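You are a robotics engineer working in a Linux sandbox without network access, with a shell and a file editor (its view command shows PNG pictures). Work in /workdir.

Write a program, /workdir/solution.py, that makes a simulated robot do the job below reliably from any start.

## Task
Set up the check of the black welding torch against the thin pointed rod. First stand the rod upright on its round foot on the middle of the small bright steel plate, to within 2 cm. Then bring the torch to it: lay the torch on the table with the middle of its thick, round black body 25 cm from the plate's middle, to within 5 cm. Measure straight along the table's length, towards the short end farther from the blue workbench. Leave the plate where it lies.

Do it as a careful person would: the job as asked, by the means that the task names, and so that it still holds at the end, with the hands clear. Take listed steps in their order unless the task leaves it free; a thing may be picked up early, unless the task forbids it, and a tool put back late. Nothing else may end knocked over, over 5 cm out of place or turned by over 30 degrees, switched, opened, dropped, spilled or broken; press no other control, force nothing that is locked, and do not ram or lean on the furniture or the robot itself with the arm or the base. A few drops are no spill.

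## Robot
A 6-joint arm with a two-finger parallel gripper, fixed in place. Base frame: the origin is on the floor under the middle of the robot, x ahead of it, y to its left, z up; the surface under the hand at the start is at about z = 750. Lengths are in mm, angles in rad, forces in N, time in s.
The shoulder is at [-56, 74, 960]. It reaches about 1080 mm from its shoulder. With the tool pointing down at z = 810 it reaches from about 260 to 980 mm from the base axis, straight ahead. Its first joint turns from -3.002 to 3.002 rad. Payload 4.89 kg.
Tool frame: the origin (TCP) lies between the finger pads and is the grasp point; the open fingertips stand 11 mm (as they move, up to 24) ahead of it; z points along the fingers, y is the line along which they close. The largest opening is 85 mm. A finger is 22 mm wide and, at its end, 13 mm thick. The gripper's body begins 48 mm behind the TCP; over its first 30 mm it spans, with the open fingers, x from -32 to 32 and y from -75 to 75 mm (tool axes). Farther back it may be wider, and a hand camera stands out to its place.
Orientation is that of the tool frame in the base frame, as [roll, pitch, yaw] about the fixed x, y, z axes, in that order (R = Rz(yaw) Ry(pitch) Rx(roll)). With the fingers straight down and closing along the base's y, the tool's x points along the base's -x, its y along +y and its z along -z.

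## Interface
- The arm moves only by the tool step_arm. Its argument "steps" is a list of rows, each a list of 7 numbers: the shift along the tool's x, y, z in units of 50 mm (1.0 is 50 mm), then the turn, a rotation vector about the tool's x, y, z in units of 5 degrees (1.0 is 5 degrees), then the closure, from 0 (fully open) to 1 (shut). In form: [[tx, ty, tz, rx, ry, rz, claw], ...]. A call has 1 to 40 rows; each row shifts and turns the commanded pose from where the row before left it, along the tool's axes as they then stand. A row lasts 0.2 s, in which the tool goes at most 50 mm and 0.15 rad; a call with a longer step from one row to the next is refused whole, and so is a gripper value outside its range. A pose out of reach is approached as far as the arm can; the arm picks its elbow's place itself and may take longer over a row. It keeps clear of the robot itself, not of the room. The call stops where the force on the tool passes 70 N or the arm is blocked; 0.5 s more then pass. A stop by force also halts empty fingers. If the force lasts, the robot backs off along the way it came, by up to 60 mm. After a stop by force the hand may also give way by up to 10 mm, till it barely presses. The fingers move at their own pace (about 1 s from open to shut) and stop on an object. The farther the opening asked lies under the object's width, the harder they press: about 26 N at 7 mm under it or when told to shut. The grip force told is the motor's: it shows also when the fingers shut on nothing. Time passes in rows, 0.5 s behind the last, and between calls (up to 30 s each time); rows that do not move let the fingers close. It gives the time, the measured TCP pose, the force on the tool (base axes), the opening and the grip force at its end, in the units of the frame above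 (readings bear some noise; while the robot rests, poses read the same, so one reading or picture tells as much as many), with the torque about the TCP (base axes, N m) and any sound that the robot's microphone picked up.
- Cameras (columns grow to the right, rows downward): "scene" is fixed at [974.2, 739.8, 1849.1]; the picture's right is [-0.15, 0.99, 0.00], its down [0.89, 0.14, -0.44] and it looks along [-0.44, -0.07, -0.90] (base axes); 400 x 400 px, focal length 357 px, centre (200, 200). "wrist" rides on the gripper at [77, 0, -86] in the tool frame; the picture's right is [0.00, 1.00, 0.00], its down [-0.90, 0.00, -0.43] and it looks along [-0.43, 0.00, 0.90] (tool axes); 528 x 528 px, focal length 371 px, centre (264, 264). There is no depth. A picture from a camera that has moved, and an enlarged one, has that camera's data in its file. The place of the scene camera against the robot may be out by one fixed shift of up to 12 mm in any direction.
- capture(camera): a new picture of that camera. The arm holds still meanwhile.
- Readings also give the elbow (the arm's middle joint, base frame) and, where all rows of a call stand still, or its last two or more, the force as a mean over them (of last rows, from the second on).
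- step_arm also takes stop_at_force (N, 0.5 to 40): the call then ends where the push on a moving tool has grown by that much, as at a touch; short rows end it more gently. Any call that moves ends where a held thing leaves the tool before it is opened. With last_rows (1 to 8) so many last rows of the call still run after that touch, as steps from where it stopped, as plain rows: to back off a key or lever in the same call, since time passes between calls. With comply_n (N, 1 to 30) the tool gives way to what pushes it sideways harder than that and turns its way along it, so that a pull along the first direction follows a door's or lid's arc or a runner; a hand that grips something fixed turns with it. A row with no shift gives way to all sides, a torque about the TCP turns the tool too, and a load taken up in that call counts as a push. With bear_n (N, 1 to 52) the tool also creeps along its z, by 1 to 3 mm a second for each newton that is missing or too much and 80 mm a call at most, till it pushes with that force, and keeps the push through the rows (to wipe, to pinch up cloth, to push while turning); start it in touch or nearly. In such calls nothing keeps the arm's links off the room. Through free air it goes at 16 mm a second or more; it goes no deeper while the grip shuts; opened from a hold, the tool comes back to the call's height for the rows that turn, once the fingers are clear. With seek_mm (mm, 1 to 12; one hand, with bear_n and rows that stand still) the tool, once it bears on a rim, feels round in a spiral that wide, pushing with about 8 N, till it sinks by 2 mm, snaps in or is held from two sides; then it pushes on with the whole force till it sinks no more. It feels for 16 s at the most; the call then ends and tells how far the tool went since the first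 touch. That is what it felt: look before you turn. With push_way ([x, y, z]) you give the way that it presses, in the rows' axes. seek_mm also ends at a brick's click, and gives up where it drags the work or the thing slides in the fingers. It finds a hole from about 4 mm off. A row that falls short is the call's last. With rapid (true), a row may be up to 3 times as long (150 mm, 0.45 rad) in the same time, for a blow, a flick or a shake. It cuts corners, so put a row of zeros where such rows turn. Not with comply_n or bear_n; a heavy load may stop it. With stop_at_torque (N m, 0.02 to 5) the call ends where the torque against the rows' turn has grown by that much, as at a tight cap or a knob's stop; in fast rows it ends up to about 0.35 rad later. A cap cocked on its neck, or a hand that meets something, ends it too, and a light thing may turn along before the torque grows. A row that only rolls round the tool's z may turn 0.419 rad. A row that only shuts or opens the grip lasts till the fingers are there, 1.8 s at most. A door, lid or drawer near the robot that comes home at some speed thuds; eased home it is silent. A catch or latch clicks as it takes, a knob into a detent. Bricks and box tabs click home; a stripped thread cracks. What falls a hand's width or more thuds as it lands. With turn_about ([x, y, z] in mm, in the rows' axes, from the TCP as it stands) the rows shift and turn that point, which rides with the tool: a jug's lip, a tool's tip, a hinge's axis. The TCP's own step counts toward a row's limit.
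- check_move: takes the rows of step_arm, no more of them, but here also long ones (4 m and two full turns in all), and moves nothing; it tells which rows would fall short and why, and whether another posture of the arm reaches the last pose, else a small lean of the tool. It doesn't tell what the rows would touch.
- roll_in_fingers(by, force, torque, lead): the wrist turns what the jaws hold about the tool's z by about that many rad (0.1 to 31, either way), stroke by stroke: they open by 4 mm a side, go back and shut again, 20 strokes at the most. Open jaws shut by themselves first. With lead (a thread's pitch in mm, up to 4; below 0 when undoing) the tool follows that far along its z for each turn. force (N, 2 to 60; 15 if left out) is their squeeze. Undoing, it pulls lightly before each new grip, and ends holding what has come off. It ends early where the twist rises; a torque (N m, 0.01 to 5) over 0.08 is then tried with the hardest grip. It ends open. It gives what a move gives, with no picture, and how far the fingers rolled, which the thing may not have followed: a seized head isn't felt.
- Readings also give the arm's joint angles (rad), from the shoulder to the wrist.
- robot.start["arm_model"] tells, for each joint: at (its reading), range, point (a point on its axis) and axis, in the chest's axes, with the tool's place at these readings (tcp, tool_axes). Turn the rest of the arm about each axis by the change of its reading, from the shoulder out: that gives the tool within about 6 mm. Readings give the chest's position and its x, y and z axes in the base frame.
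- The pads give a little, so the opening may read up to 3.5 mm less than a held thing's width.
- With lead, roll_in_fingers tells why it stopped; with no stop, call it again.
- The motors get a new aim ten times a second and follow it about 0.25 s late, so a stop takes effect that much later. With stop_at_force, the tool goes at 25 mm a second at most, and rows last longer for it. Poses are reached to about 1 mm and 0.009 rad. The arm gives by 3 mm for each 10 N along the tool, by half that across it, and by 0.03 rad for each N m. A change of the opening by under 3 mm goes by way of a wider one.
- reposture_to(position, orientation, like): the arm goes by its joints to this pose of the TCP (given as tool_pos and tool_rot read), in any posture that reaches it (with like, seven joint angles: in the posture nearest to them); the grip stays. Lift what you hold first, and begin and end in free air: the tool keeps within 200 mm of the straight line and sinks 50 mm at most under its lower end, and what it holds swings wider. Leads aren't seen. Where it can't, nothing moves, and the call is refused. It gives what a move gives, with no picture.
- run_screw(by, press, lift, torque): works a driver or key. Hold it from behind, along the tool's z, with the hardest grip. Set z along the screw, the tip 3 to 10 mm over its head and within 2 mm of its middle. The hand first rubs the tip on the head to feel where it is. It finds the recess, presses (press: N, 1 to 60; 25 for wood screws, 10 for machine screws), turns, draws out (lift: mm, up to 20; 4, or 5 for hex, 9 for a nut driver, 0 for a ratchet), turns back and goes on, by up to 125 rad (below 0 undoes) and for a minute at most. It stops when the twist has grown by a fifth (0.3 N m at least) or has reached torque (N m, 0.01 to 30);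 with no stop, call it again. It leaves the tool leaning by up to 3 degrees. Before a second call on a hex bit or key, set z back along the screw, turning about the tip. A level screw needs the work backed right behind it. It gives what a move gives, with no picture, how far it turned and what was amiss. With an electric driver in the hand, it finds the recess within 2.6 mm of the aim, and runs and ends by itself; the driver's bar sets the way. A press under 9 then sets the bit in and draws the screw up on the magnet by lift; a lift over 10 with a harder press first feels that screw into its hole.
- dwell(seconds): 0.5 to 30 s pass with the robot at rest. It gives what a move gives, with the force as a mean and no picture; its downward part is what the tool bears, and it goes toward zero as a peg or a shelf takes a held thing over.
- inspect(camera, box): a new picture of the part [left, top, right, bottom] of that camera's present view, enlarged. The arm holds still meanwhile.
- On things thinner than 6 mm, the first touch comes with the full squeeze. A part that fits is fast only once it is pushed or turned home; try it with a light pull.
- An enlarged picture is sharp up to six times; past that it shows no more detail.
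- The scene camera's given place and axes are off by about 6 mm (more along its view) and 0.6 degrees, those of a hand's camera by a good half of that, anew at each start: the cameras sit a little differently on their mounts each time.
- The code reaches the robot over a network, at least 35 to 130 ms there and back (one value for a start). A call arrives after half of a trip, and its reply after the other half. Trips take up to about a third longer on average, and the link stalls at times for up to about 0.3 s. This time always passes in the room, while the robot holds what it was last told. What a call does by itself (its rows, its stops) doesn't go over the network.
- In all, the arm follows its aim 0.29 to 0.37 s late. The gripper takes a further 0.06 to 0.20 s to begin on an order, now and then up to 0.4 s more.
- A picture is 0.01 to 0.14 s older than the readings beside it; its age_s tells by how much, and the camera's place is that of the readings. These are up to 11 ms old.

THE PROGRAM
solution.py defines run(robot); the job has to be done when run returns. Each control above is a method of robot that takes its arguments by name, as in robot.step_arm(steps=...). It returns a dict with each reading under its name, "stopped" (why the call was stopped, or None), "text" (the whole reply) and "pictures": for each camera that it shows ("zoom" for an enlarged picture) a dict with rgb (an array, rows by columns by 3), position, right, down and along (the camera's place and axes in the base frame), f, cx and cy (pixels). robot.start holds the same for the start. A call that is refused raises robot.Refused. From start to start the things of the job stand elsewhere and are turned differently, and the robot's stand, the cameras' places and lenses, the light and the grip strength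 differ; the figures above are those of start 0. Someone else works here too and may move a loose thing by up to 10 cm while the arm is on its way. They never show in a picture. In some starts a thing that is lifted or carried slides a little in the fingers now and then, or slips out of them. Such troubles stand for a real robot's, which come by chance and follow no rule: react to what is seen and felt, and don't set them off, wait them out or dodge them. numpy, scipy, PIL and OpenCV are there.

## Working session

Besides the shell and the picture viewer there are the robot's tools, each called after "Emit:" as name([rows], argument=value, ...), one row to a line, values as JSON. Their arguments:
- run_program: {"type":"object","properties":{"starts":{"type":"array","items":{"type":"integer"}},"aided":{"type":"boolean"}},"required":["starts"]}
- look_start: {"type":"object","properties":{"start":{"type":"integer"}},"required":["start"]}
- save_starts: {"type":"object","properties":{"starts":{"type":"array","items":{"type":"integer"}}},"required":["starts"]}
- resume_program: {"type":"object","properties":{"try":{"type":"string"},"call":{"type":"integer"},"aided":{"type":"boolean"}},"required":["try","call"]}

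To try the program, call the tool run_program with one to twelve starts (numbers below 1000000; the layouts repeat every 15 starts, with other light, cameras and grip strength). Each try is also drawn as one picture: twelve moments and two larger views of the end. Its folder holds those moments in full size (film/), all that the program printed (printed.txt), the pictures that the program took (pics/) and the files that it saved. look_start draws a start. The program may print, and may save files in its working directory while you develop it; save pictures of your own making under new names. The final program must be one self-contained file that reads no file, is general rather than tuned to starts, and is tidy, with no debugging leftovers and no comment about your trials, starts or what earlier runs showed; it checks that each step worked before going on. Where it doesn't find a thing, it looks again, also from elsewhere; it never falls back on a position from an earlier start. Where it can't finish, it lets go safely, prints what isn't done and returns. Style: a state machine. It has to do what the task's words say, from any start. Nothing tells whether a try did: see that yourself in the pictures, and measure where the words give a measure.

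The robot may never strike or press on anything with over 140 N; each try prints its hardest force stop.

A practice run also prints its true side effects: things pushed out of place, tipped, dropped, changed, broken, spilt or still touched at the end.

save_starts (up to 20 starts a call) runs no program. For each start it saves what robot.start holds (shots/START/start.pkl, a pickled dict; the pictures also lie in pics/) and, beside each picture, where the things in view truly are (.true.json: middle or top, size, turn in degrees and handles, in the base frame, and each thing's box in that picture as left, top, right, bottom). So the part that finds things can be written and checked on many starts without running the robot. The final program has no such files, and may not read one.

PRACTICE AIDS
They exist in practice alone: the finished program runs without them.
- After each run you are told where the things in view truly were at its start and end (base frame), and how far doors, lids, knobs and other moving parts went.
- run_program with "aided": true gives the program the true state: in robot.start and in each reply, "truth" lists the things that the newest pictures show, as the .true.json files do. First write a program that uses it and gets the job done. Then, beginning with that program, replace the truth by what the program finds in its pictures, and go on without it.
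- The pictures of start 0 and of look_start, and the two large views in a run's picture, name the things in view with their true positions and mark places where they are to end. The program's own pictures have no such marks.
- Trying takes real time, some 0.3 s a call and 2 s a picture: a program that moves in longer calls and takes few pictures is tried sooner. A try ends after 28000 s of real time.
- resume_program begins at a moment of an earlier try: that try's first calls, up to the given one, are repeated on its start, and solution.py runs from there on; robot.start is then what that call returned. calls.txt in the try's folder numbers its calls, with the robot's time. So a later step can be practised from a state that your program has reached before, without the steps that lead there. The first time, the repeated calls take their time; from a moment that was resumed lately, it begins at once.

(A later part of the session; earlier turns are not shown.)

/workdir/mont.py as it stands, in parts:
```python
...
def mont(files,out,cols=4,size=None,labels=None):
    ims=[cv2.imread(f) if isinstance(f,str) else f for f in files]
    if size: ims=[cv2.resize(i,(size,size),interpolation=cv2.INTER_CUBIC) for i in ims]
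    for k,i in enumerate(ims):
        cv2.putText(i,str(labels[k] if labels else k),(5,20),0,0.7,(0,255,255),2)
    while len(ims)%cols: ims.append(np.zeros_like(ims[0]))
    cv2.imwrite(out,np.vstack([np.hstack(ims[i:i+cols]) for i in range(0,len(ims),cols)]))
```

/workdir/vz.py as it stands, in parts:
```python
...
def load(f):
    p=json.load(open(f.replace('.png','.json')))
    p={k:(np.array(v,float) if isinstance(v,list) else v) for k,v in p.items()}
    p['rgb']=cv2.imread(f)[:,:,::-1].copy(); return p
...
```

```bash
cd /workdir && ls && cat parts/motion.py
```

```text
cal0.npy
cal0.py
fit0.py
fit1.py
lib0.py
mont.py
parts
pics
runs
shots
solution.py
start0
v
vz.py
import itertools
from dataclasses import dataclass, replace

import cv2
import numpy as np
from scipy.optimize import least_squares
from scipy.spatial.transform import Rotation

UP = np.array([0.0, 0.0, 1.0])
FULL_OPENING = 85.0


class Trouble(Exception):
    """A step did not work out."""


def wrap(angle):
    return (angle + np.pi) % (2 * np.pi) - np.pi


def unit(v):
    return v / np.maximum(np.linalg.norm(v, axis=-1, keepdims=True), 1e-9)


def level(heading):
    """The horizontal unit vector(s) of a heading."""
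    heading = np.asarray(heading, float)
    return np.stack([np.cos(heading), np.sin(heading), np.zeros_like(heading)], -1)


def bearing(v):
    return np.arctan2(v[..., 1], v[..., 0])


# A hand pose is [x, y, z, heading, lean]: the jaws close horizontally, the camera is on
# the side opposite to the heading, and the fingers lean from straight down towards it.

def hand_pose(point, heading, lean):
    return np.r_[point, heading, lean]


def hand_axes(pose):
    """The tool's axes as matrix columns, for one pose or many."""
    ahead, lean = level(pose[..., 3]), pose[..., 4, None]
    z = np.sin(lean) * ahead - np.cos(lean) * UP
    y = np.cross(UP, ahead)
    return np.stack([np.cross(y, z), y, z], -1)


def shifted(pose, by):
    return pose + np.r_[by, 0.0, 0.0]


def backed_off(pose, distance):
    return shifted(pose, -distance * hand_axes(pose)[:, 2])


def gaps(balls, others):
    """The least gap of each set of balls (..., K, 4) to the other balls (M, 4)."""
    if not len(others):
        return np.full(balls.shape[:-2], np.inf)
    distance = np.linalg.norm(balls[..., None, :3] - others[:, :3], axis=-1)
    return (distance - balls[..., None, 3] - others[:, 3]).min((-1, -2))


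class Body:
    """The arm's geometry: which hand poses it reaches, and the room it takes up there."""

    def __init__(self, start):
        model = start["arm_model"]
        points = np.array(model["point"]) + start["chest position"]
        tcp = np.array(model["tcp"]) + start["chest position"]
        self.ranges = np.array(model["range"])
        self.hub = points[0]
        across, out = np.array(model["axis"][1]), level(model["at"][0])
        tool_z = np.cross(model["axis"][6], [1e-9, 0, 0]) + model["axis"][6]

        def in_plane(a, b):
            return np.hypot((a - b) @ out, (a - b)[2])

        self.upper_arm = in_plane(points[3], points[1])
        self.forearm = in_plane(points[4], points[3])
        self.offset = (points[5] - self.hub) @ across
        self.hand_length = (tcp - points[5]) @ tool_z
        self.wrist_link = np.linalg.norm(tcp - self.hand_length * tool_z - points[5])
        self.stand = np.array([[*self.hub[:2], self.hub[2] - drop, radius]
                               for drop, radius in ((0, 100), (100, 100), (280, 190))])

    @staticmethod
    def hand_balls(opening):
        """Balls round the gripper and its camera, in tool axes."""
        pad = opening / 2 + 6
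        tip = 13 - 13 * (opening / FULL_OPENING) ** 2
        finger = np.array([[0, pad, tip, 12], [0, pad + 2, tip - 16, 14], [0, pad + 8, tip - 36, 20],
                           [0, 48, -72, 32]])
        trunk = [[0, 0, -85, 40], [0, 0, -120, 45], [0, 0, -155, 45], [0, 0, -195, 48],
                 [50, 0, -115, 22], [84, 0, -98, 28]]
        return np.vstack([finger, finger * [1, -1, 1, 1], trunk])

    def solve(self, points, axes, hand_balls):
        """For tool poses (N, 3), (N, 3, 3): the reach to spare in mm (below 0 where there is
        none, or a joint would pass its range), and balls round the hand and round the arm."""
        x, z = axes[..., 0], axes[..., 2]
        wrist = points - self.hand_length * z
        radius = np.linalg.norm((wrist - self.hub)[:, :2], axis=1)
        pan = bearing(wrist - self.hub) - np.arcsin(np.minimum(self.offset / radius, 1))
        out, across = level(pan), level(pan + np.pi / 2)
        link = unit(np.cross(z, across))
        knuckle = wrist - self.wrist_link * link
        ahead, high = ((knuckle - self.hub) * out).sum(1), knuckle[:, 2] - self.hub[2]
        span, a, b = np.hypot(ahead, high), self.upper_arm, self.forearm
        bend = np.arccos(np.clip((span ** 2 - a * a - b * b) / (2 * a * b), -1, 1))
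        lift = np.arctan2(ahead, high) - np.arctan2(b * np.sin(bend), a + b * np.cos(bend))
        pitch = np.arctan2(link[:, 2], (link * out).sum(1)) + lift + bend
        roll = np.arctan2((np.cross(x, link) * z).sum(1), -(x * link).sum(1))
        allowed = (radius > self.offset + 90) & (np.abs((z * across).sum(1)) < 0.94)
        for joint, angle in ((0, pan), (1, lift), (4, pitch), (6, roll)):
            allowed &= (angle > self.ranges[joint, 0] + 0.1) & (angle < self.ranges[joint, 1] - 0.1)
        allowed &= bend < self.ranges[3, 1] - 0.25
        spare = np.where(allowed, 0.996 * (a + b) - span, -1000.0)

        elbow = self.hub + a * (np.sin(lift)[:, None] * out + np.cos(lift)[:, None] * UP)
        shoulder, forearm_end = self.hub + self.offset * across, knuckle - self.offset * across
        arm = [(wrist, 52), (wrist - 30 * z, 50), (knuckle, 52), (knuckle - 30 * link, 50),
               (knuckle - 70 * across, 50), (forearm_end - 15 * across, 55)]
        arm += [(elbow + t * (forearm_end - elbow), 68 - 25 * t) for t in np.linspace(0, 0.85, 7)]
        arm += [(shoulder + t * (elbow - self.hub), 72) for t in np.linspace(0, 1, 7)]
        arm = np.stack([np.c_[centre, np.full(len(points), size)] for centre, size in arm], 1)
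        return spare, carried(hand_balls, points, axes), arm


def carried(balls, points, axes):
    """Balls given in tool axes, at each of the tool poses."""
    centres = points[:, None] + balls[:, :3] @ axes.transpose(0, 2, 1)
    return np.concatenate([centres, np.broadcast_to(balls[:, 3:], centres.shape[:2] + (1,))], -1)


def legs_of(route, step, turn, ease=False):
    """Poses along a route's straight legs, at most step mm and turn rad apart."""
    poses = []
    for a, b in zip(route, route[1:]):
        rows = max(np.linalg.norm((b - a)[:3]) / step, np.linalg.norm((b - a)[3:]) / turn)
        if rows < 1e-6:
            continue
        count = int(np.ceil(rows * (1.5 if ease else 1)))
        share = np.arange(1, count + 1) / count
        if ease:
            share = share * share * (3 - 2 * share)
        poses += list(a + share[:, None] * (b - a))
    return np.array(poses if poses else [route[-1]])


class Arm:
    """Moves the hand along routes that keep clear of the table and of what is on it."""

    def __init__(self, robot):
        self.robot = robot
        self.body = Body(robot.start)
        self.reading = robot.start
        self.opening = FULL_OPENING      # what the fingers are told
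        self.load = np.zeros((0, 4))     # balls round what is held, in tool axes
        self.floor = 750.0               # the table's height

    @property
    def point(self):
        return np.array(self.reading["tool_pos"], float)

    @property
    def axes(self):
        return Rotation.from_euler("xyz", self.reading["tool_rot"]).as_matrix()

    @property
    def pose(self):
        axes = self.axes
        heading = bearing(axes[:, 1]) - np.pi / 2
        return self.unwound(hand_pose(self.point, heading,
                                      np.arctan2(axes[:, 2] @ level(heading), -axes[2, 2])))

    def outward(self, point):
        return bearing(point - self.body.hub)

    def unwound(self, pose):
        """The same pose with its heading counted from the wrist's mid position."""
        middle = self.outward(pose[:3]) - 0.2
        return hand_pose(pose[:3], middle + wrap(pose[3] - middle), pose[4])

    def balls(self):
        """Balls round the whole robot as it stands."""
        _, hand, arm = self.body.solve(self.point[None], self.axes[None],
                                       self.body.hand_balls(self.reading["opening"]))
        return np.vstack([hand[0], arm[0], self.body.stand])

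    def judge(self, poses, obstacles, opening=None, load=None):
        """Per pose: the reach to spare, and the least gap to anything in the way."""
        poses = np.atleast_2d(poses)
        points, axes = poses[:, :3], hand_axes(poses)
        opening = max(self.opening, self.reading["opening"]) if opening is None else opening
        spare, hand, arm = self.body.solve(points, axes, self.body.hand_balls(opening))
        hand = np.concatenate([hand, carried(self.load if load is None else load, points, axes)], 1)
        both = np.concatenate([hand, arm], 1)
        gap = np.minimum(gaps(both, obstacles), gaps(hand, self.body.stand))
        over_table = (both[..., 2] - both[..., 3]).min(1) - self.floor
        return spare, np.minimum(gap, over_table + 18)

    def route_to(self, goal, obstacles, margin=25.0):
        """The shortest of a family of routes (up, in, round, down) that keeps clear."""
        start, goal = self.pose, self.unwound(goal)
        spare, gap = self.judge([start, goal], obstacles)
        if spare[1] < 0:
            return None
        sideways = np.cross(UP, unit((goal - start)[:3]))
        low = max(start[2], goal[2])

        def via(pose, height, inward):
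            point = pose[:3] - inward * level(self.outward(pose[:3]))
            return hand_pose([point[0], point[1], height], *pose[3:])

        routes = [[start, goal]]
        for rise, inward, side in itertools.product((0, 50, 120, 200, 300), (0, 80, 200),
                                                    (0, 90, -90, 180, -180, 320, -320)):
            a, b = via(start, low + rise, inward), via(goal, low + rise, inward)
            routes.append([start, a, shifted((a + b) / 2, side * sideways), b, goal])
        routes.sort(key=lambda r: sum(np.linalg.norm((q - p)[:3] * [1, 1, 2]) for p, q in zip(r, r[1:])))
        for route in routes:
            poses = legs_of(route, 15, 0.08)
            # A tight start or goal may be left and reached, but nothing gets tighter on the way.
            needed = np.minimum.reduce([np.full(len(poses), margin)] + [
                end_gap - 2 + 0.15 * np.linalg.norm(poses[:, :3] - end[:3], axis=1)
                for end, end_gap in zip((start, goal), gap)])
            way_spare, way_gap = self.judge(poses, obstacles)
            if way_spare.min() >= min(0, spare[0] - 1) and (way_gap >= needed).all():
                return route
        return None

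    def follow(self, poses, **options):
        """Runs through the poses, one a row. Returns why it stopped short, or None."""
        closure = 1 - self.opening / FULL_OPENING
        for first in range(0, len(poses), 40):
            point, axes, rows = self.point, self.axes, []
            for pose in poses[first:first + 40]:
                turn = Rotation.from_matrix(axes.T @ hand_axes(pose)).as_rotvec(degrees=True)
                rows.append([*(axes.T @ (pose[:3] - point) / 50), *(turn / 5), closure])
                point, axes = pose[:3], hand_axes(pose)
            self.reading = self.robot.step_arm(steps=np.array(rows).tolist(), **options)
            if self.reading["stopped"]:
                return self.reading["stopped"]
        return None

    def go(self, goal, obstacles):
        """Travels to the goal, gently if something is held."""
        route = self.route_to(goal, obstacles)
        if route is None:
            raise Trouble("there is no clear way for the arm")
        step, turn = (28, 0.07) if len(self.load) else (45, 0.12)
        stopped = self.follow(legs_of(route, step, turn, ease=len(self.load) > 0))
        if stopped:
            raise Trouble(f"the arm stopped on its way ({stopped})")
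        if np.linalg.norm(self.point - goal[:3]) > 12:
            raise Trouble("the arm fell short of its goal")

    def slide(self, goal, step, touch=None):
        """A straight move. With touch (N) it ends at a contact. Returns why it stopped, or None."""
        poses = legs_of([self.pose, self.unwound(goal)], step, 0.05)
        return self.follow(poses, **({"stop_at_force": touch} if touch else {}))

    def set_fingers(self, opening):
        self.opening = opening
        self.reading = self.robot.step_arm(steps=[[0, 0, 0, 0, 0, 0, 1 - opening / FULL_OPENING]])
        return self.reading["opening"]

    def weigh(self):
        """The mean downward pull on the resting hand."""
        self.reading = self.robot.dwell(seconds=0.8)
        return -self.reading["mean force"][2]
```

```bash
cd /workdir && cat parts/proto.py && cat cal0.py && cat vz.py && cat mont.py
```

```text
TORCH_BALLS = np.array([[-128,0,58,50],[-100,0,53,45],[-70,0,47,49],[-35,0,40,31],[-12,0,36,19]]+[[s,0,33.8-0.194*s,10] for s in (15,35,55,75,95)]+[[115,-4,12,10],[135,-17,11,10],[154,-35,12,11],[173,-52,11,11],[190,-67,11,11]],float)
def placed(b,o,h):
    c,s=np.cos(h),np.sin(h)
    return np.c_[b[:,:3]@np.array([[c,s,0],[-s,c,0],[0,0,1]])+o,b[:,3]]
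ROD_BALLS=np.array([[0,0,20,20]]+[[0,0,z,7] for z in range(45,140,11)],float)
TUBE_BALLS=np.array([[0,0,z,30] for z in (15,45,78)],float)
def in_hand(b,pose):
    return np.c_[(b[:,:3]-pose[:3])@hand_axes(pose),b[:,3]]
def run(robot):
    np.set_printoptions(suppress=True,linewidth=200)
    import pickle; pickle.dump(robot.start,open('start.pkl','wb'))
    log=[]
    try: run2(robot,log)
    finally:
        pickle.dump(log,open('log.pkl','wb'))
def run2(robot,log):
    arm=Arm(robot); W={}
    def note(r,tag=''):
        for t in r['truth']:
            n=t['name'].split()[-1]; c=np.array(t.get('centre',t.get('top')),float)
            if n in W and (np.linalg.norm(c-W[n][0])>3 or abs(t.get('tilt',0)-W[n][2])>2) and n!='nozzle': print(f'   [{r.get("clock")}] {tag} {n} {W[n][0]}->{c} yaw {t["yaw"]} tilt {t.get("tilt")} tcp {arm.point}')
            W[n]=(c,np.radians(t['yaw']),t.get('tilt',0))
    def look(tag=''):
        r=robot.capture(camera='wrist'); r['clock']=arm.reading['clock']; note(r,tag); log.append((tag,r['pictures']['wrist'],arm.reading,r['truth'])); print('look',tag,np.round(arm.pose,2))
    def zoom(X,half=160,tag=''):
        s=robot.start['pictures']['scene']; d=np.array(X)-s['position']; z=d@s['along']
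        u,v=s['cx']+s['f']*(d@s['right'])/z,s['cy']+s['f']*(d@s['down'])/z; h=max(34,int(half*s['f']/z))
        u,v=int(np.clip(u,h,400-h)),int(np.clip(v,h,400-h))
        r=robot.inspect(camera='scene',box=[u-h,v-h,u+h,v+h]); r['clock']=arm.reading['clock']; note(r,tag); log.append((tag+'_zoom',r['pictures']['zoom'],arm.reading,r['truth']))
    note(robot.start)
    def torch():
        c,y,_=W['torch']; o=placed(np.array([[-2.2,-37.2,0,0]]),c,y-np.radians(26))[0,:3]; o[2]=750
        return o,y+np.radians(131.3)
    def obst(*skip):
        o=[np.zeros((0,4))]
        if 'torch' not in skip: o.append(placed(TORCH_BALLS,*torch()))
        if 'rod' not in skip: o.append(placed(ROD_BALLS,W['rod'][0]-[0,0,69],0))
        if 'tube' not in skip and 'offcut' in W: o.append(placed(TUBE_BALLS,W['offcut'][0]-[0,0,50],0))
        return np.vstack(o)
    def inreach(pose):
        for k in range(30):
            if arm.judge(pose,obst())[0][0]>20: break
            pose=shifted(pose,-15*level(arm.outward(pose[:3])))
        return pose
    C,ty,_=W['top']; ax=level(ty)
    side=level(arm.outward(C)); side=unit(side-(side@ax)*ax)
    out=bearing(side)
    near=C-((C-arm.body.hub)@ax)*ax*0.5
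    views=[(near+ax*50,1180,ty,50,'endA'),(C+ax*230-side*120,1200,out-0.6,-8,'A'),(near-side*100,1200,out,-5,'mid'),(C-ax*230-side*120,1200,out+0.6,-8,'B'),(near-ax*50,1180,ty+np.pi,50,'endB')]
    for p,z,h,l,tag in views:
        pose=hand_pose([p[0],p[1],z],h,np.radians(l))
        for k in range(30):
            if arm.judge(pose,obst())[0][0]>30: break
            pose=shifted(pose,-15*level(arm.outward(pose[:3])))
        arm.go(pose,obst()); look(tag)
        if tag in('endA','endB'): zoom(C+ax*280*(1 if tag=='endB' else -1),430,tag)
    # rod
    def rod_plan():
        best=None
        foot=W['rod'][0]-[0,0,69]; goal=W['plate'][0]+[0,0,5]
        for lean in np.radians([10,25,40,50,56,62]):
            sc=[]
            for p,fw in ((foot,45),(goal,45)):
                opts=[]
                for dh in np.radians([0,-15,15,-35,35,-60,60,-90,90]):
                    g=hand_pose(p+[0,0,105],arm.outward(p)+dh,lean); g=backed_off(g,6)
                    sp,gap=arm.judge([g,backed_off(g,60),backed_off(g,120),shifted(g,[0,0,35])],obst('rod'),opening=fw)
                    opts.append((min(sp.min(),90 if p is goal else 30)+min(gap.min(),50)*2-abs(dh)*8-(1000 if sp.min()<0 or gap.min()<10 else 0),sp.min(),gap.min(),g))
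                sc.append(max(opts,key=lambda o:o[0]))
            s=sc[0][0]+sc[1][0]-lean*10
            if best is None or s>best[0]: best=(s,sc)
        print('rodplan',[(round(o[1]),round(o[2]),np.round(o[3],2)) for o in best[1]])
        return best[1][0][3],best[1][1][3]
    g,pl=rod_plan()
    for attempt in range(3):
        arm.opening=FULL_OPENING
        g,pl=rod_plan(); r0=W['rod'][0].copy()
        arm.go(backed_off(g,120),obst()); look('prerod'); zoom(W['rod'][0],120,'prerod')
        if np.linalg.norm(W['rod'][0]-r0)<4: break
    arm.opening=45
    print('approach',arm.slide(backed_off(g,50),25)); look('rod50')
    print('approach',arm.slide(g,5,touch=6),np.round(arm.pose-arm.unwound(g),3)); look('rod0')
    print('grip',arm.set_fingers(0),arm.reading['finger_force'],arm.weigh())
    arm.load=in_hand(placed(ROD_BALLS,W['rod'][0]-[0,0,69],0),arm.pose)
    print('lift',arm.slide(shifted(g,[0,0,35]),7),arm.weigh(),arm.reading['opening']); look('rodlift')
    try:
        arm.go(shifted(pl,35*UP-110*level(pl[3])),obst('rod')); look('preplate'); zoom(W['plate'][0],160,'preplate')
        _,pl2=rod_plan(); pl=hand_pose(backed_off(hand_pose(W['plate'][0]+[0,0,110],pl2[3],pl[4]),6)[:3],pl2[3],pl[4])
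        arm.go(shifted(pl,[0,0,25]),obst('rod')); look('overplate'); print(np.round(arm.pose-pl,3),arm.reading['joint angles'])
        print('down',arm.slide(shifted(pl,[0,0,-8]),1.5,touch=4),np.round(arm.pose-pl,3),arm.weigh())
    except Trouble as e:
        print('TROUBLE',e,arm.reading['text']); robot.dwell(seconds=2); look('lost'); zoom(arm.point-[0,0,100],200,'lost'); return
    arm.set_fingers(45); arm.load=np.zeros((0,4))
    print(arm.slide(backed_off(arm.pose,120),15)); look('rodplaced'); zoom(W['plate'][0],160,'rodplaced')
    print('ROD',W['rod'],W['plate'])
    # torch
    lean=np.radians(-54)
    def grasp(o,h): return hand_pose(o+level(h)*4+[0,0,31],h,lean)
    for attempt in range(3):
        o,h=torch(); g=grasp(o,h); arm.opening=FULL_OPENING
        arm.go(inreach(hand_pose(o+level(h)*30+[0,0,230],h,np.radians(-25))),obst()); look('torchtop'); zoom(o+[0,0,40],220,'torchtop')
        if np.linalg.norm(torch()[0]-o)>4: continue
        arm.opening=62
        arm.go(shifted(backed_off(g,25),[0,0,75]),obst()); look('torchpre')
        if np.linalg.norm(torch()[0]-o)<4: break
    print('approach',arm.slide(g,5,touch=8),np.round(arm.pose-arm.unwound(g),3)); look('torch0')
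    print('grip',arm.set_fingers(0),arm.reading['finger_force'],arm.weigh())
    arm.load=in_hand(placed(TORCH_BALLS,o,h),arm.pose)
    print('lift',arm.slide(shifted(g,[0,0,35]),5),arm.weigh(),arm.reading['opening'],arm.reading['ft_torque']); look('torchlift')
    away=ax if ax@(o-C)>0 else -ax
    mid=W['plate'][0]*[1,1,0]+[0,0,750]+250*away
    opts=[]
    for dh in np.radians(np.arange(-180,180,10)):
        h2=h+dh; o2=mid+72*level(h2); g2=grasp(o2,h2); b=placed(TORCH_BALLS,o2,h2)
        sp,gap=arm.judge([g2,shifted(g2,[0,0,35]),shifted(backed_off(g2,25),[0,0,75])],obst('torch'),opening=62,load=np.zeros((0,4)))
        loc=np.abs((b[:,:2]-W['plate'][0][:2])@np.array([level(W['plate'][1])[:2],level(W['plate'][1]+np.pi/2)[:2]]).T)
        pg=(np.linalg.norm(np.maximum(loc-[75,50],0),axis=1)-b[:,3]).min()
        loc=np.abs((b[:,:2]-C[:2])@np.array([ax[:2],side[:2]]).T); eg=([580,380]-loc).min()
        og=gaps(b,obst('torch'))
        opts.append((min(pg,og,eg,45)*3-abs(dh)*20-(1000 if sp.min()<10 or gap.min()<15 else 0),dh,pg,og,eg,sp.min(),gap.min(),g2))
    best=max(opts,key=lambda o:o[0]); g2=best[-1]; print('torchplan',np.round(best[:-1],2))
    try:
        arm.go(shifted(g2,[0,0,35]),obst('torch')); print(arm.weigh(),arm.reading['opening'],arm.reading['ft_torque']); look('torchover'); zoom(mid,260,'torchover')
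        print('down',arm.slide(shifted(g2,[0,0,-5]),2,touch=10),np.round(arm.pose-arm.unwound(g2),3),arm.weigh(),arm.reading['ft_torque'])
        for k in range(8):
            arm.slide(shifted(arm.pose,[0,0,-2]),1); w=arm.weigh(); print('  lower',np.round(arm.pose-arm.unwound(g2),3)[2:],w,arm.reading['mean force'],arm.reading['ft_torque'])
            if w<1.5: break
    except Trouble as e:
        print('TROUBLE',e,arm.reading['text']); robot.dwell(seconds=2); look('lost'); zoom(arm.point,260,'lost'); return
    arm.set_fingers(62); arm.load=np.zeros((0,4))
    print(arm.slide(shifted(backed_off(arm.pose,25),[0,0,75]),15))
    arm.opening=FULL_OPENING
    arm.go(inreach(hand_pose(g2[:3]+level(g2[3])*26+[0,0,200],g2[3],np.radians(-25))),obst('torch')); look('end'); zoom(mid,300,'end')
    o,h=torch(); print('RESULT rod',np.round(W['rod'][0]-W['plate'][0]),W['rod'][2],'torch',np.round(o-72*level(h)-(W['plate'][0]+250*away)),W['torch'][2])
from vz import *
from scipy.spatial.transform import Rotation as Rot
from scipy.optimize import least_squares
import time
def axes(p): return np.stack([p['right'],p['down'],p['along']],1)
def corrected(p,e):
    q=dict(p); A=axes(p); q['position']=p['position']+A@e[:3]; B=A@Rot.from_rotvec(e[3:6]).as_matrix()
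    q['right'],q['down'],q['along']=B.T; return q
def onzv(p,uv,z):
    d=np.c_[(uv-[p['cx'],p['cy']])/p['f'],np.ones(len(uv))]@axes(p).T
    return p['position']+d*((z-p['position'][2])/d[:,2:])
C=np.array([283,707.]);yaw=np.radians(-45);ex=np.array([np.cos(yaw),np.sin(yaw),0]);ey=np.array([-ex[1],ex[0],0]);S=0.6
gx,gy=np.meshgrid(np.arange(-570,570,1/S),np.arange(-370,370,1/S))
def texture(p,wrist,z=750):
    X=np.r_[C,z]+gx[...,None]*ex+gy[...,None]*ey
    dep=(X-p['position'])@p['along']
    uv=(proj(p,X)-0.5).astype(np.float32)
    H,W=p['rgb'].shape[:2]
    ok=(dep>50)&(uv[...,0]>2)&(uv[...,0]<W-3)&(uv[...,1]>2)&(uv[...,1]<(H*0.57 if wrist else H-3))
    im=cv2.remap(cv2.GaussianBlur(p['rgb'].astype(np.float32),(0,0),0.7),uv[...,0],uv[...,1],cv2.INTER_LINEAR)
    L=np.log(im+8)
    floor=cv2.dilate((L[...,1]-0.35*L[...,0]-0.65*L[...,2]>0.04).astype(np.uint8),np.ones((1,1)))
    t=L[...,0]
    b=cv2.GaussianBlur(t,(0,0),1.0)-cv2.GaussianBlur(t,(0,0),3.5)
    b=b/np.sqrt(cv2.GaussianBlur(b*b,(0,0),3)+1e-4)
    return b*ok,ok,X
def matches(Ta,Tb,h=16,m=14):
    a,oa,X=Ta;b,ob,_=Tb;out=[]
    for y in range(h+m,a.shape[0]-h-m,20):
        for x in range(h+m,a.shape[1]-h-m,20):
            if not(oa[y-h:y+h,x-h:x+h].all() and ob[y-h:y+h,x-h:x+h].all()): continue
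            r=cv2.matchTemplate(b[y-h-m:y+h+m,x-h-m:x+h+m],a[y-h:y+h,x-h:x+h],cv2.TM_CCOEFF_NORMED)
            _,s,_,(i,j)=cv2.minMaxLoc(r)
            if s<0.55 or not(0<i<2*m and 0<j<2*m): continue
            di=0.5*(r[j,i-1]-r[j,i+1])/(r[j,i-1]-2*s+r[j,i+1]);dj=0.5*(r[j-1,i]-r[j+1,i])/(r[j-1,i]-2*s+r[j+1,i])
            out.append((X[y,x],X[y,x]+ex*(i+di-m)/S+ey*(j+dj-m)/S,s))
    return out
if __name__=='__main__':
    F=['runs/003_start0/pics/000_wrist.png','runs/008_start0/pics/003_wrist.png','runs/009_start0/pics/005_wrist.png','runs/003_start0/pics/007_wrist.png','runs/003_start0/pics/009_wrist.png','runs/003_start0/pics/011_wrist.png','runs/009_start0/pics/052_wrist.png','runs/003_start0/pics/015_wrist.png','runs/003_start0/pics/018_wrist.png','runs/003_start0/pics/001_zoom.png','runs/003_start0/pics/002_zoom.png','runs/003_start0/pics/003_zoom.png','runs/003_start0/pics/000_scene.png']
    P=[load(f) for f in F];Wr=['wrist' in f for f in F]
    t0=time.time();T=[texture(p,w) for p,w in zip(P,Wr)]
    cv2.imwrite('v/a.png',np.vstack([np.hstack([128+50*T[i][0] for i in r]) for r in ((0,2,3),(4,7,11),(9,10,12))]))
    M=[]
    for i in range(len(P)):
        for j in range(i+1,len(P)):
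            if not Wr[i]: continue
            m=matches(T[i],T[j])
            if len(m)>2: M.append((i,j,proj(P[i],[a[0] for a in m]),proj(P[j],[a[1] for a in m]))); print(i,j,len(m),np.round(np.median([a[1]-a[0] for a in m],0),1),end='; ')
    def res(x):
        Q=[corrected(p,x[:6] if w else x[6:12]) for p,w in zip(P,Wr)]
        return np.concatenate([(onzv(Q[i],a,750+x[12])-onzv(Q[j],b,750+x[12]))[:,:2].ravel() for i,j,a,b in M]+[x/np.array([3]*3+[.005]*3+[10]*3+[.01]*3+[10])])
    r=least_squares(res,np.zeros(13),loss='cauchy',x_scale=[1,1,1,.002,.002,.002]*2+[1])
    print(np.round(r.x,4),np.median(abs(r.fun)),np.percentile(abs(r.fun),90),time.time()-t0)
    np.save('cal0.npy',r.x)
import json,cv2,numpy as np
def load(f):
    p=json.load(open(f.replace('.png','.json')))
    p={k:(np.array(v,float) if isinstance(v,list) else v) for k,v in p.items()}
    p['rgb']=cv2.imread(f)[:,:,::-1].copy(); return p
def proj(p,X):
    d=np.asarray(X,float)-p['position']; z=d@p['along']
    return np.stack([p['cx']+p['f']*(d@p['right'])/z,p['cy']+p['f']*(d@p['down'])/z],-1)
def ray(p,u,v): return p['along']+p['right']*(u-p['cx'])/p['f']+p['down']*(v-p['cy'])/p['f']
def onz(p,u,v,z):
    d=ray(p,u,v); return p['position']+d*(z-p['position'][2])/d[2]
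def tri(obs):
    A=np.zeros((3,3));b=np.zeros(3)
    for p,u,v in obs:
        d=ray(p,u,v);d/=np.linalg.norm(d);M=np.eye(3)-np.outer(d,d);A+=M;b+=M@p['position']
    return np.linalg.solve(A,b)
def ortho(p,c,ex,ey,w,h,s):
    gx,gy=np.meshgrid((np.arange(int(w*s))-w*s/2)/s,(np.arange(int(h*s))-h*s/2)/s)
    X=np.asarray(c)+gx[...,None]*np.asarray(ex)+gy[...,None]*np.asarray(ey)
    uv=(proj(p,X)-0.5).astype(np.float32)
    return cv2.remap(p['rgb'],uv[...,0],uv[...,1],cv2.INTER_CUBIC)
import sys,cv2,numpy as np
def mont(files,out,cols=4,size=None,labels=None):
    ims=[cv2.imread(f) if isinstance(f,str) else f for f in files]
    if size: ims=[cv2.resize(i,(size,size),interpolation=cv2.INTER_CUBIC) for i in ims]
    for k,i in enumerate(ims):
        cv2.putText(i,str(labels[k] if labels else k),(5,20),0,0.7,(0,255,255),2)
    while len(ims)%cols: ims.append(np.zeros_like(ims[0]))
    cv2.imwrite(out,np.vstack([np.hstack(ims[i:i+cols]) for i in range(0,len(ims),cols)]))
```

```bash
cd /workdir && ls runs runs/011_start2 runs/011_start2/pics | head -100; cat shots/3/pics/000_scene.true.json 2>/dev/null | head -c 2500; ls shots/3 shots/3/pics; python3 -c "
from mont import mont
mont([f'shots/{i}/pics/000_scene.png' for i in range(15)],'v/a.png',cols=5,size=400)"
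```

```text
runs:
002_start1
003_start0
004_start5
005_start6
006_start12
007_start2
008_start0
009_start0
010_start0
010_start5
010_start8
011_start1
011_start2
011_start3
011_start4
011_start6
011_start7
012_start2
013_start2

runs/011_start2:
calls.txt
film
film.png
log.pkl
pics
printed.txt
solution.py
start.pkl

runs/011_start2/pics:
000_scene.json
000_scene.png
000_wrist.json
000_wrist.png
002_wrist.json
002_wrist.png
003_zoom.json
003_zoom.png
006_wrist.json
006_wrist.png
008_wrist.json
008_wrist.png
010_wrist.json
010_wrist.png
013_wrist.json
013_wrist.png
014_zoom.json
014_zoom.png
016_wrist.json
016_wrist.png
017_zoom.json
017_zoom.png
019_wrist.json
019_wrist.png
022_wrist.json
022_wrist.png
028_wrist.json
028_wrist.png
030_wrist.json
030_wrist.png
031_zoom.json
031_zoom.png
033_wrist.json
033_wrist.png
040_wrist.json
040_wrist.png
041_zoom.json
041_zoom.png
043_wrist.json
043_wrist.png
044_zoom.json
044_zoom.png
047_wrist.json
047_wrist.png
050_wrist.json
050_wrist.png
056_wrist.json
056_wrist.png
060_wrist.json
060_wrist.png
061_zoom.json
061_zoom.png
074_wrist.json
074_wrist.png
075_zoom.json
075_zoom.png
{"time_s": 0.0, "things": [{"name": "thin pointed rod", "centre": [358.0, 625.0, 819.0], "size": [40.0, 40.0, 137.0], "yaw": 21.0, "tilt": 0, "foot_top_z": [750.0, 887.0], "box": [197, 165, 209, 197]}, {"name": "bright test plate", "centre": [159.0, 1049.0, 755.0], "size": [150.0, 100.0, 10.0], "yaw": -45.0, "tilt": 0, "foot_top_z": [750.0, 760.0], "box": [301, 153, 350, 186]}, {"name": "welding torch", "centre": [695.0, 534.0, 789.0], "size": [214.0, 98.0, 328.0], "yaw": 26.0, "tilt": 92, "foot_top_z": [709.0, 868.0], "box": [90, 234, 179, 310]}, {"name": "welding table top", "top": [283.0, 637.0, 750.0], "size": [1160.0, 760.0], "yaw": -45.0}, {"name": "tube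 offcut", "centre": [133.0, 405.0, 800.0], "size": [48.0, 46.0, 100.0], "yaw": -45.0, "tilt": 0, "foot_top_z": [750.0, 850.0], "box": [152, 119, 166, 147]}]}shots/3:
pics
start.pkl

shots/3/pics:
000_scene.json
000_scene.png
000_scene.true.json
000_wrist.json
000_wrist.png
000_wrist.true.json
```

View /workdir/v/a.png

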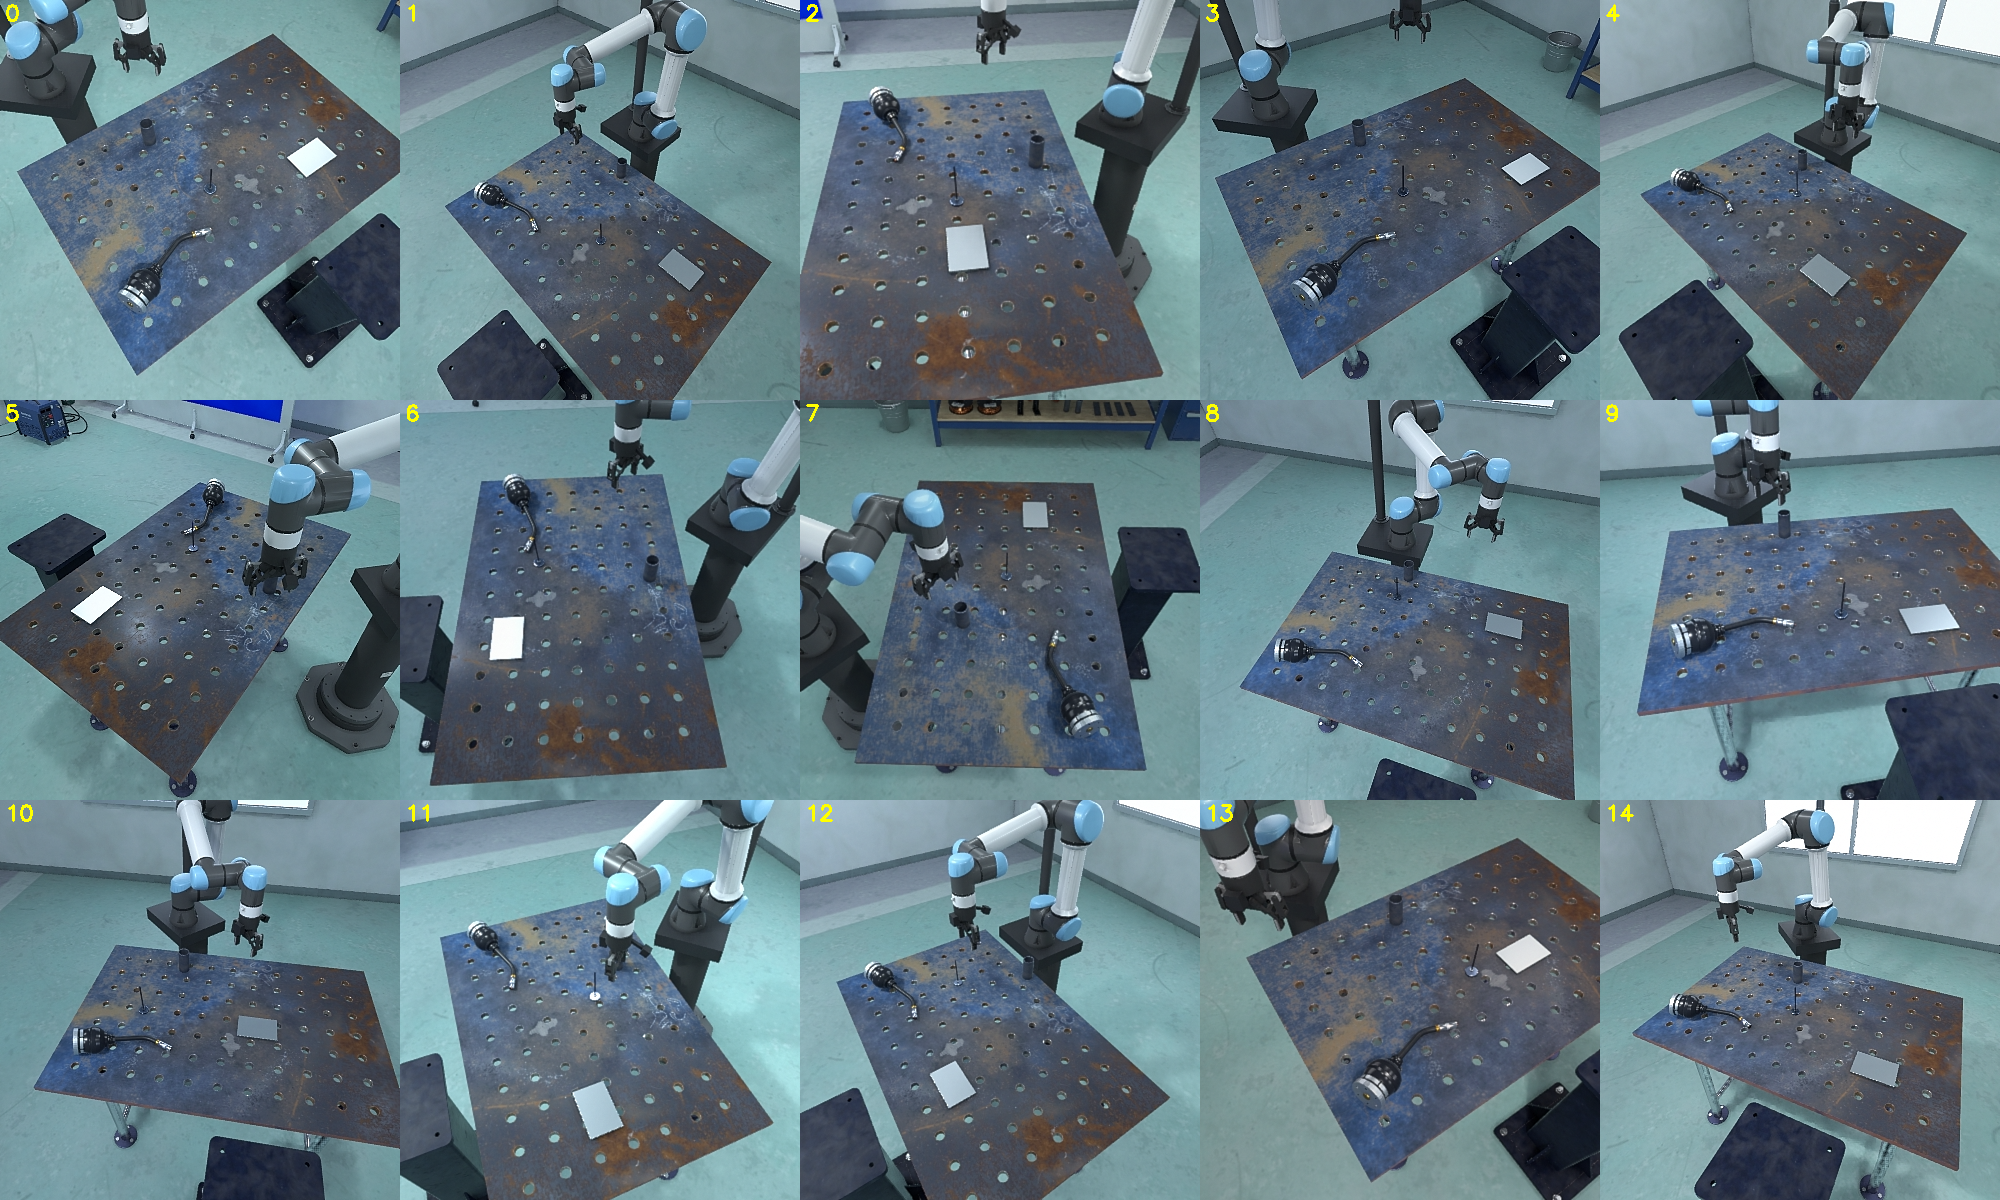

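```bash
cd /workdir && cat > showlog.py <<'E'
import pickle,sys
from mont import *
L=pickle.load(open(sys.argv[1]+'/log.pkl','rb'))
sel=L if len(sys.argv)<3 else [l for l in L if l[0] in sys.argv[2:]]
mont([np.ascontiguousarray(l[1]['rgb'][:,:,::-1]) for l in sel],'v/a.png',cols=5 if len(sel)>9 else 4,size=400 if len(sel)>9 else 500,labels=[l[0] for l in sel])
E
python3 showlog.py runs/011_start3; python3 -c "
import pickle
L=pickle.load(open('runs/011_start3/log.pkl','rb'))
print({k:(v if k!='rgb' else (v.shape,v.dtype)) for k,v in L[0][1].items()})
print({k:(v if k!='rgb' else (v.shape,v.dtype)) for k,v in L[1][1].items()})
print(L[0][2])
s=pickle.load(open('runs/011_start3/start.pkl','rb')); print(s.keys())
"
```

```text
{'position': array([ 340.4,  581.5, 1174.1]), 'right': array([ 0.7077,  0.7066, -0.0021]), 'down': array([ 0.1783, -0.1757,  0.9682]), 'along': array([ 0.6836, -0.6855, -0.2503]), 'f': 371.3, 'cx': 264.0, 'cy': 264.0, 'age_s': 0.033, 'rgb': ((528, 528, 3), dtype('uint8'))}
{'position': array([1132. ,  779.3, 1677.2]), 'right': array([-0.213,  0.977,  0.   ]), 'down': array([ 0.7614,  0.166 , -0.6266]), 'along': array([-0.6122, -0.1335, -0.7793]), 'f': 636.2, 'cx': 71.0, 'cy': 297.2, 'age_s': 0.04, 'rgb': ((400, 400, 3), dtype('uint8'))}
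{'stopped': None, 'text': "clock: 3.2\ntool_pos: [421.5, 500.7, 1179.8]\ntool_rot: [-3.14, 0.871, 2.356]\nwrist_force: [-0.5, -1.1, 0.7]\nft_torque: [0.0, 0.0, -0.01]\nopening: 85.3\nfinger_force: 0.0\njoint angles: [1.021, 0.414, 0.0, 1.124, 1.267, 2.41, 1.927]\nelbow: [143.8, 150.2, 1347.9]\njoints allow a turn about the tool's z of: [1.047, -4.887]\nchest position: [0.1, 0.0, 960.0]\nchest axes: [[1.0, -0.0001, 0.0], [0.0001, 1.0, 0.0], [0.0, 0.0, 1.0]]", 'clock': 3.2, 'tool_pos': [421.5, 500.7, 1179.8], 'tool_rot': [-3.14, 0.871, 2.356], 'wrist_force': [-0.5, -1.1, 0.7], 'ft_torque': [0.0, 0.0, -0.01], 'opening': 85.3, 'finger_force': 0.0, 'joint angles': [1.021, 0.414, 0.0, 1.124, 1.267, 2.41, 1.927], 'elbow': [143.8, 150.2, 1347.9], "joints allow a turn about the tool's z of": [1.047, -4.887], 'chest position': [0.1, 0.0, 960.0], 'chest axes': [[1.0, -0.0001, 0.0], [0.0001, 1.0, 0.0], [0.0, 0.0, 1.0]], 'truth': [{'name': 'thin pointed rod', 'centre': [358.0, 625.0, 819.0], 'size': [40.0, 40.0, 137.0], 'yaw': 21.0, 'tilt': 0, 'foot_top_z': [750.0, 887.0]}, {'name': 'bright test plate', 'centre': [159.0, 1049.0, 755.0], 'size': [150.0, 100.0, 10.0], 'yaw': -45.0, 'tilt': 0, 'foot_top_z': [750.0, 760.0]}, {'name': 'welding torch', 'centre': [695.0, 534.0, 789.0], 'size': [214.0, 98.0, 328.0], 'yaw': 26.0, 'tilt': 92, 'foot_top_z': [709.0, 868.0]}, {'name': 'welding table top', 'top': [283.0, 637.0, 750.0], 'size': [1160.0, 760.0], 'yaw': -45.0}], 'pictures': {}}
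dict_keys(['stopped', 'text', 'clock', 'tool_pos', 'tool_rot', 'wrist_force', 'ft_torque', 'opening', 'finger_force', 'joint angles', 'elbow', 'chest position', 'chest axes', 'truth', 'pictures', 'arm_model'])
```

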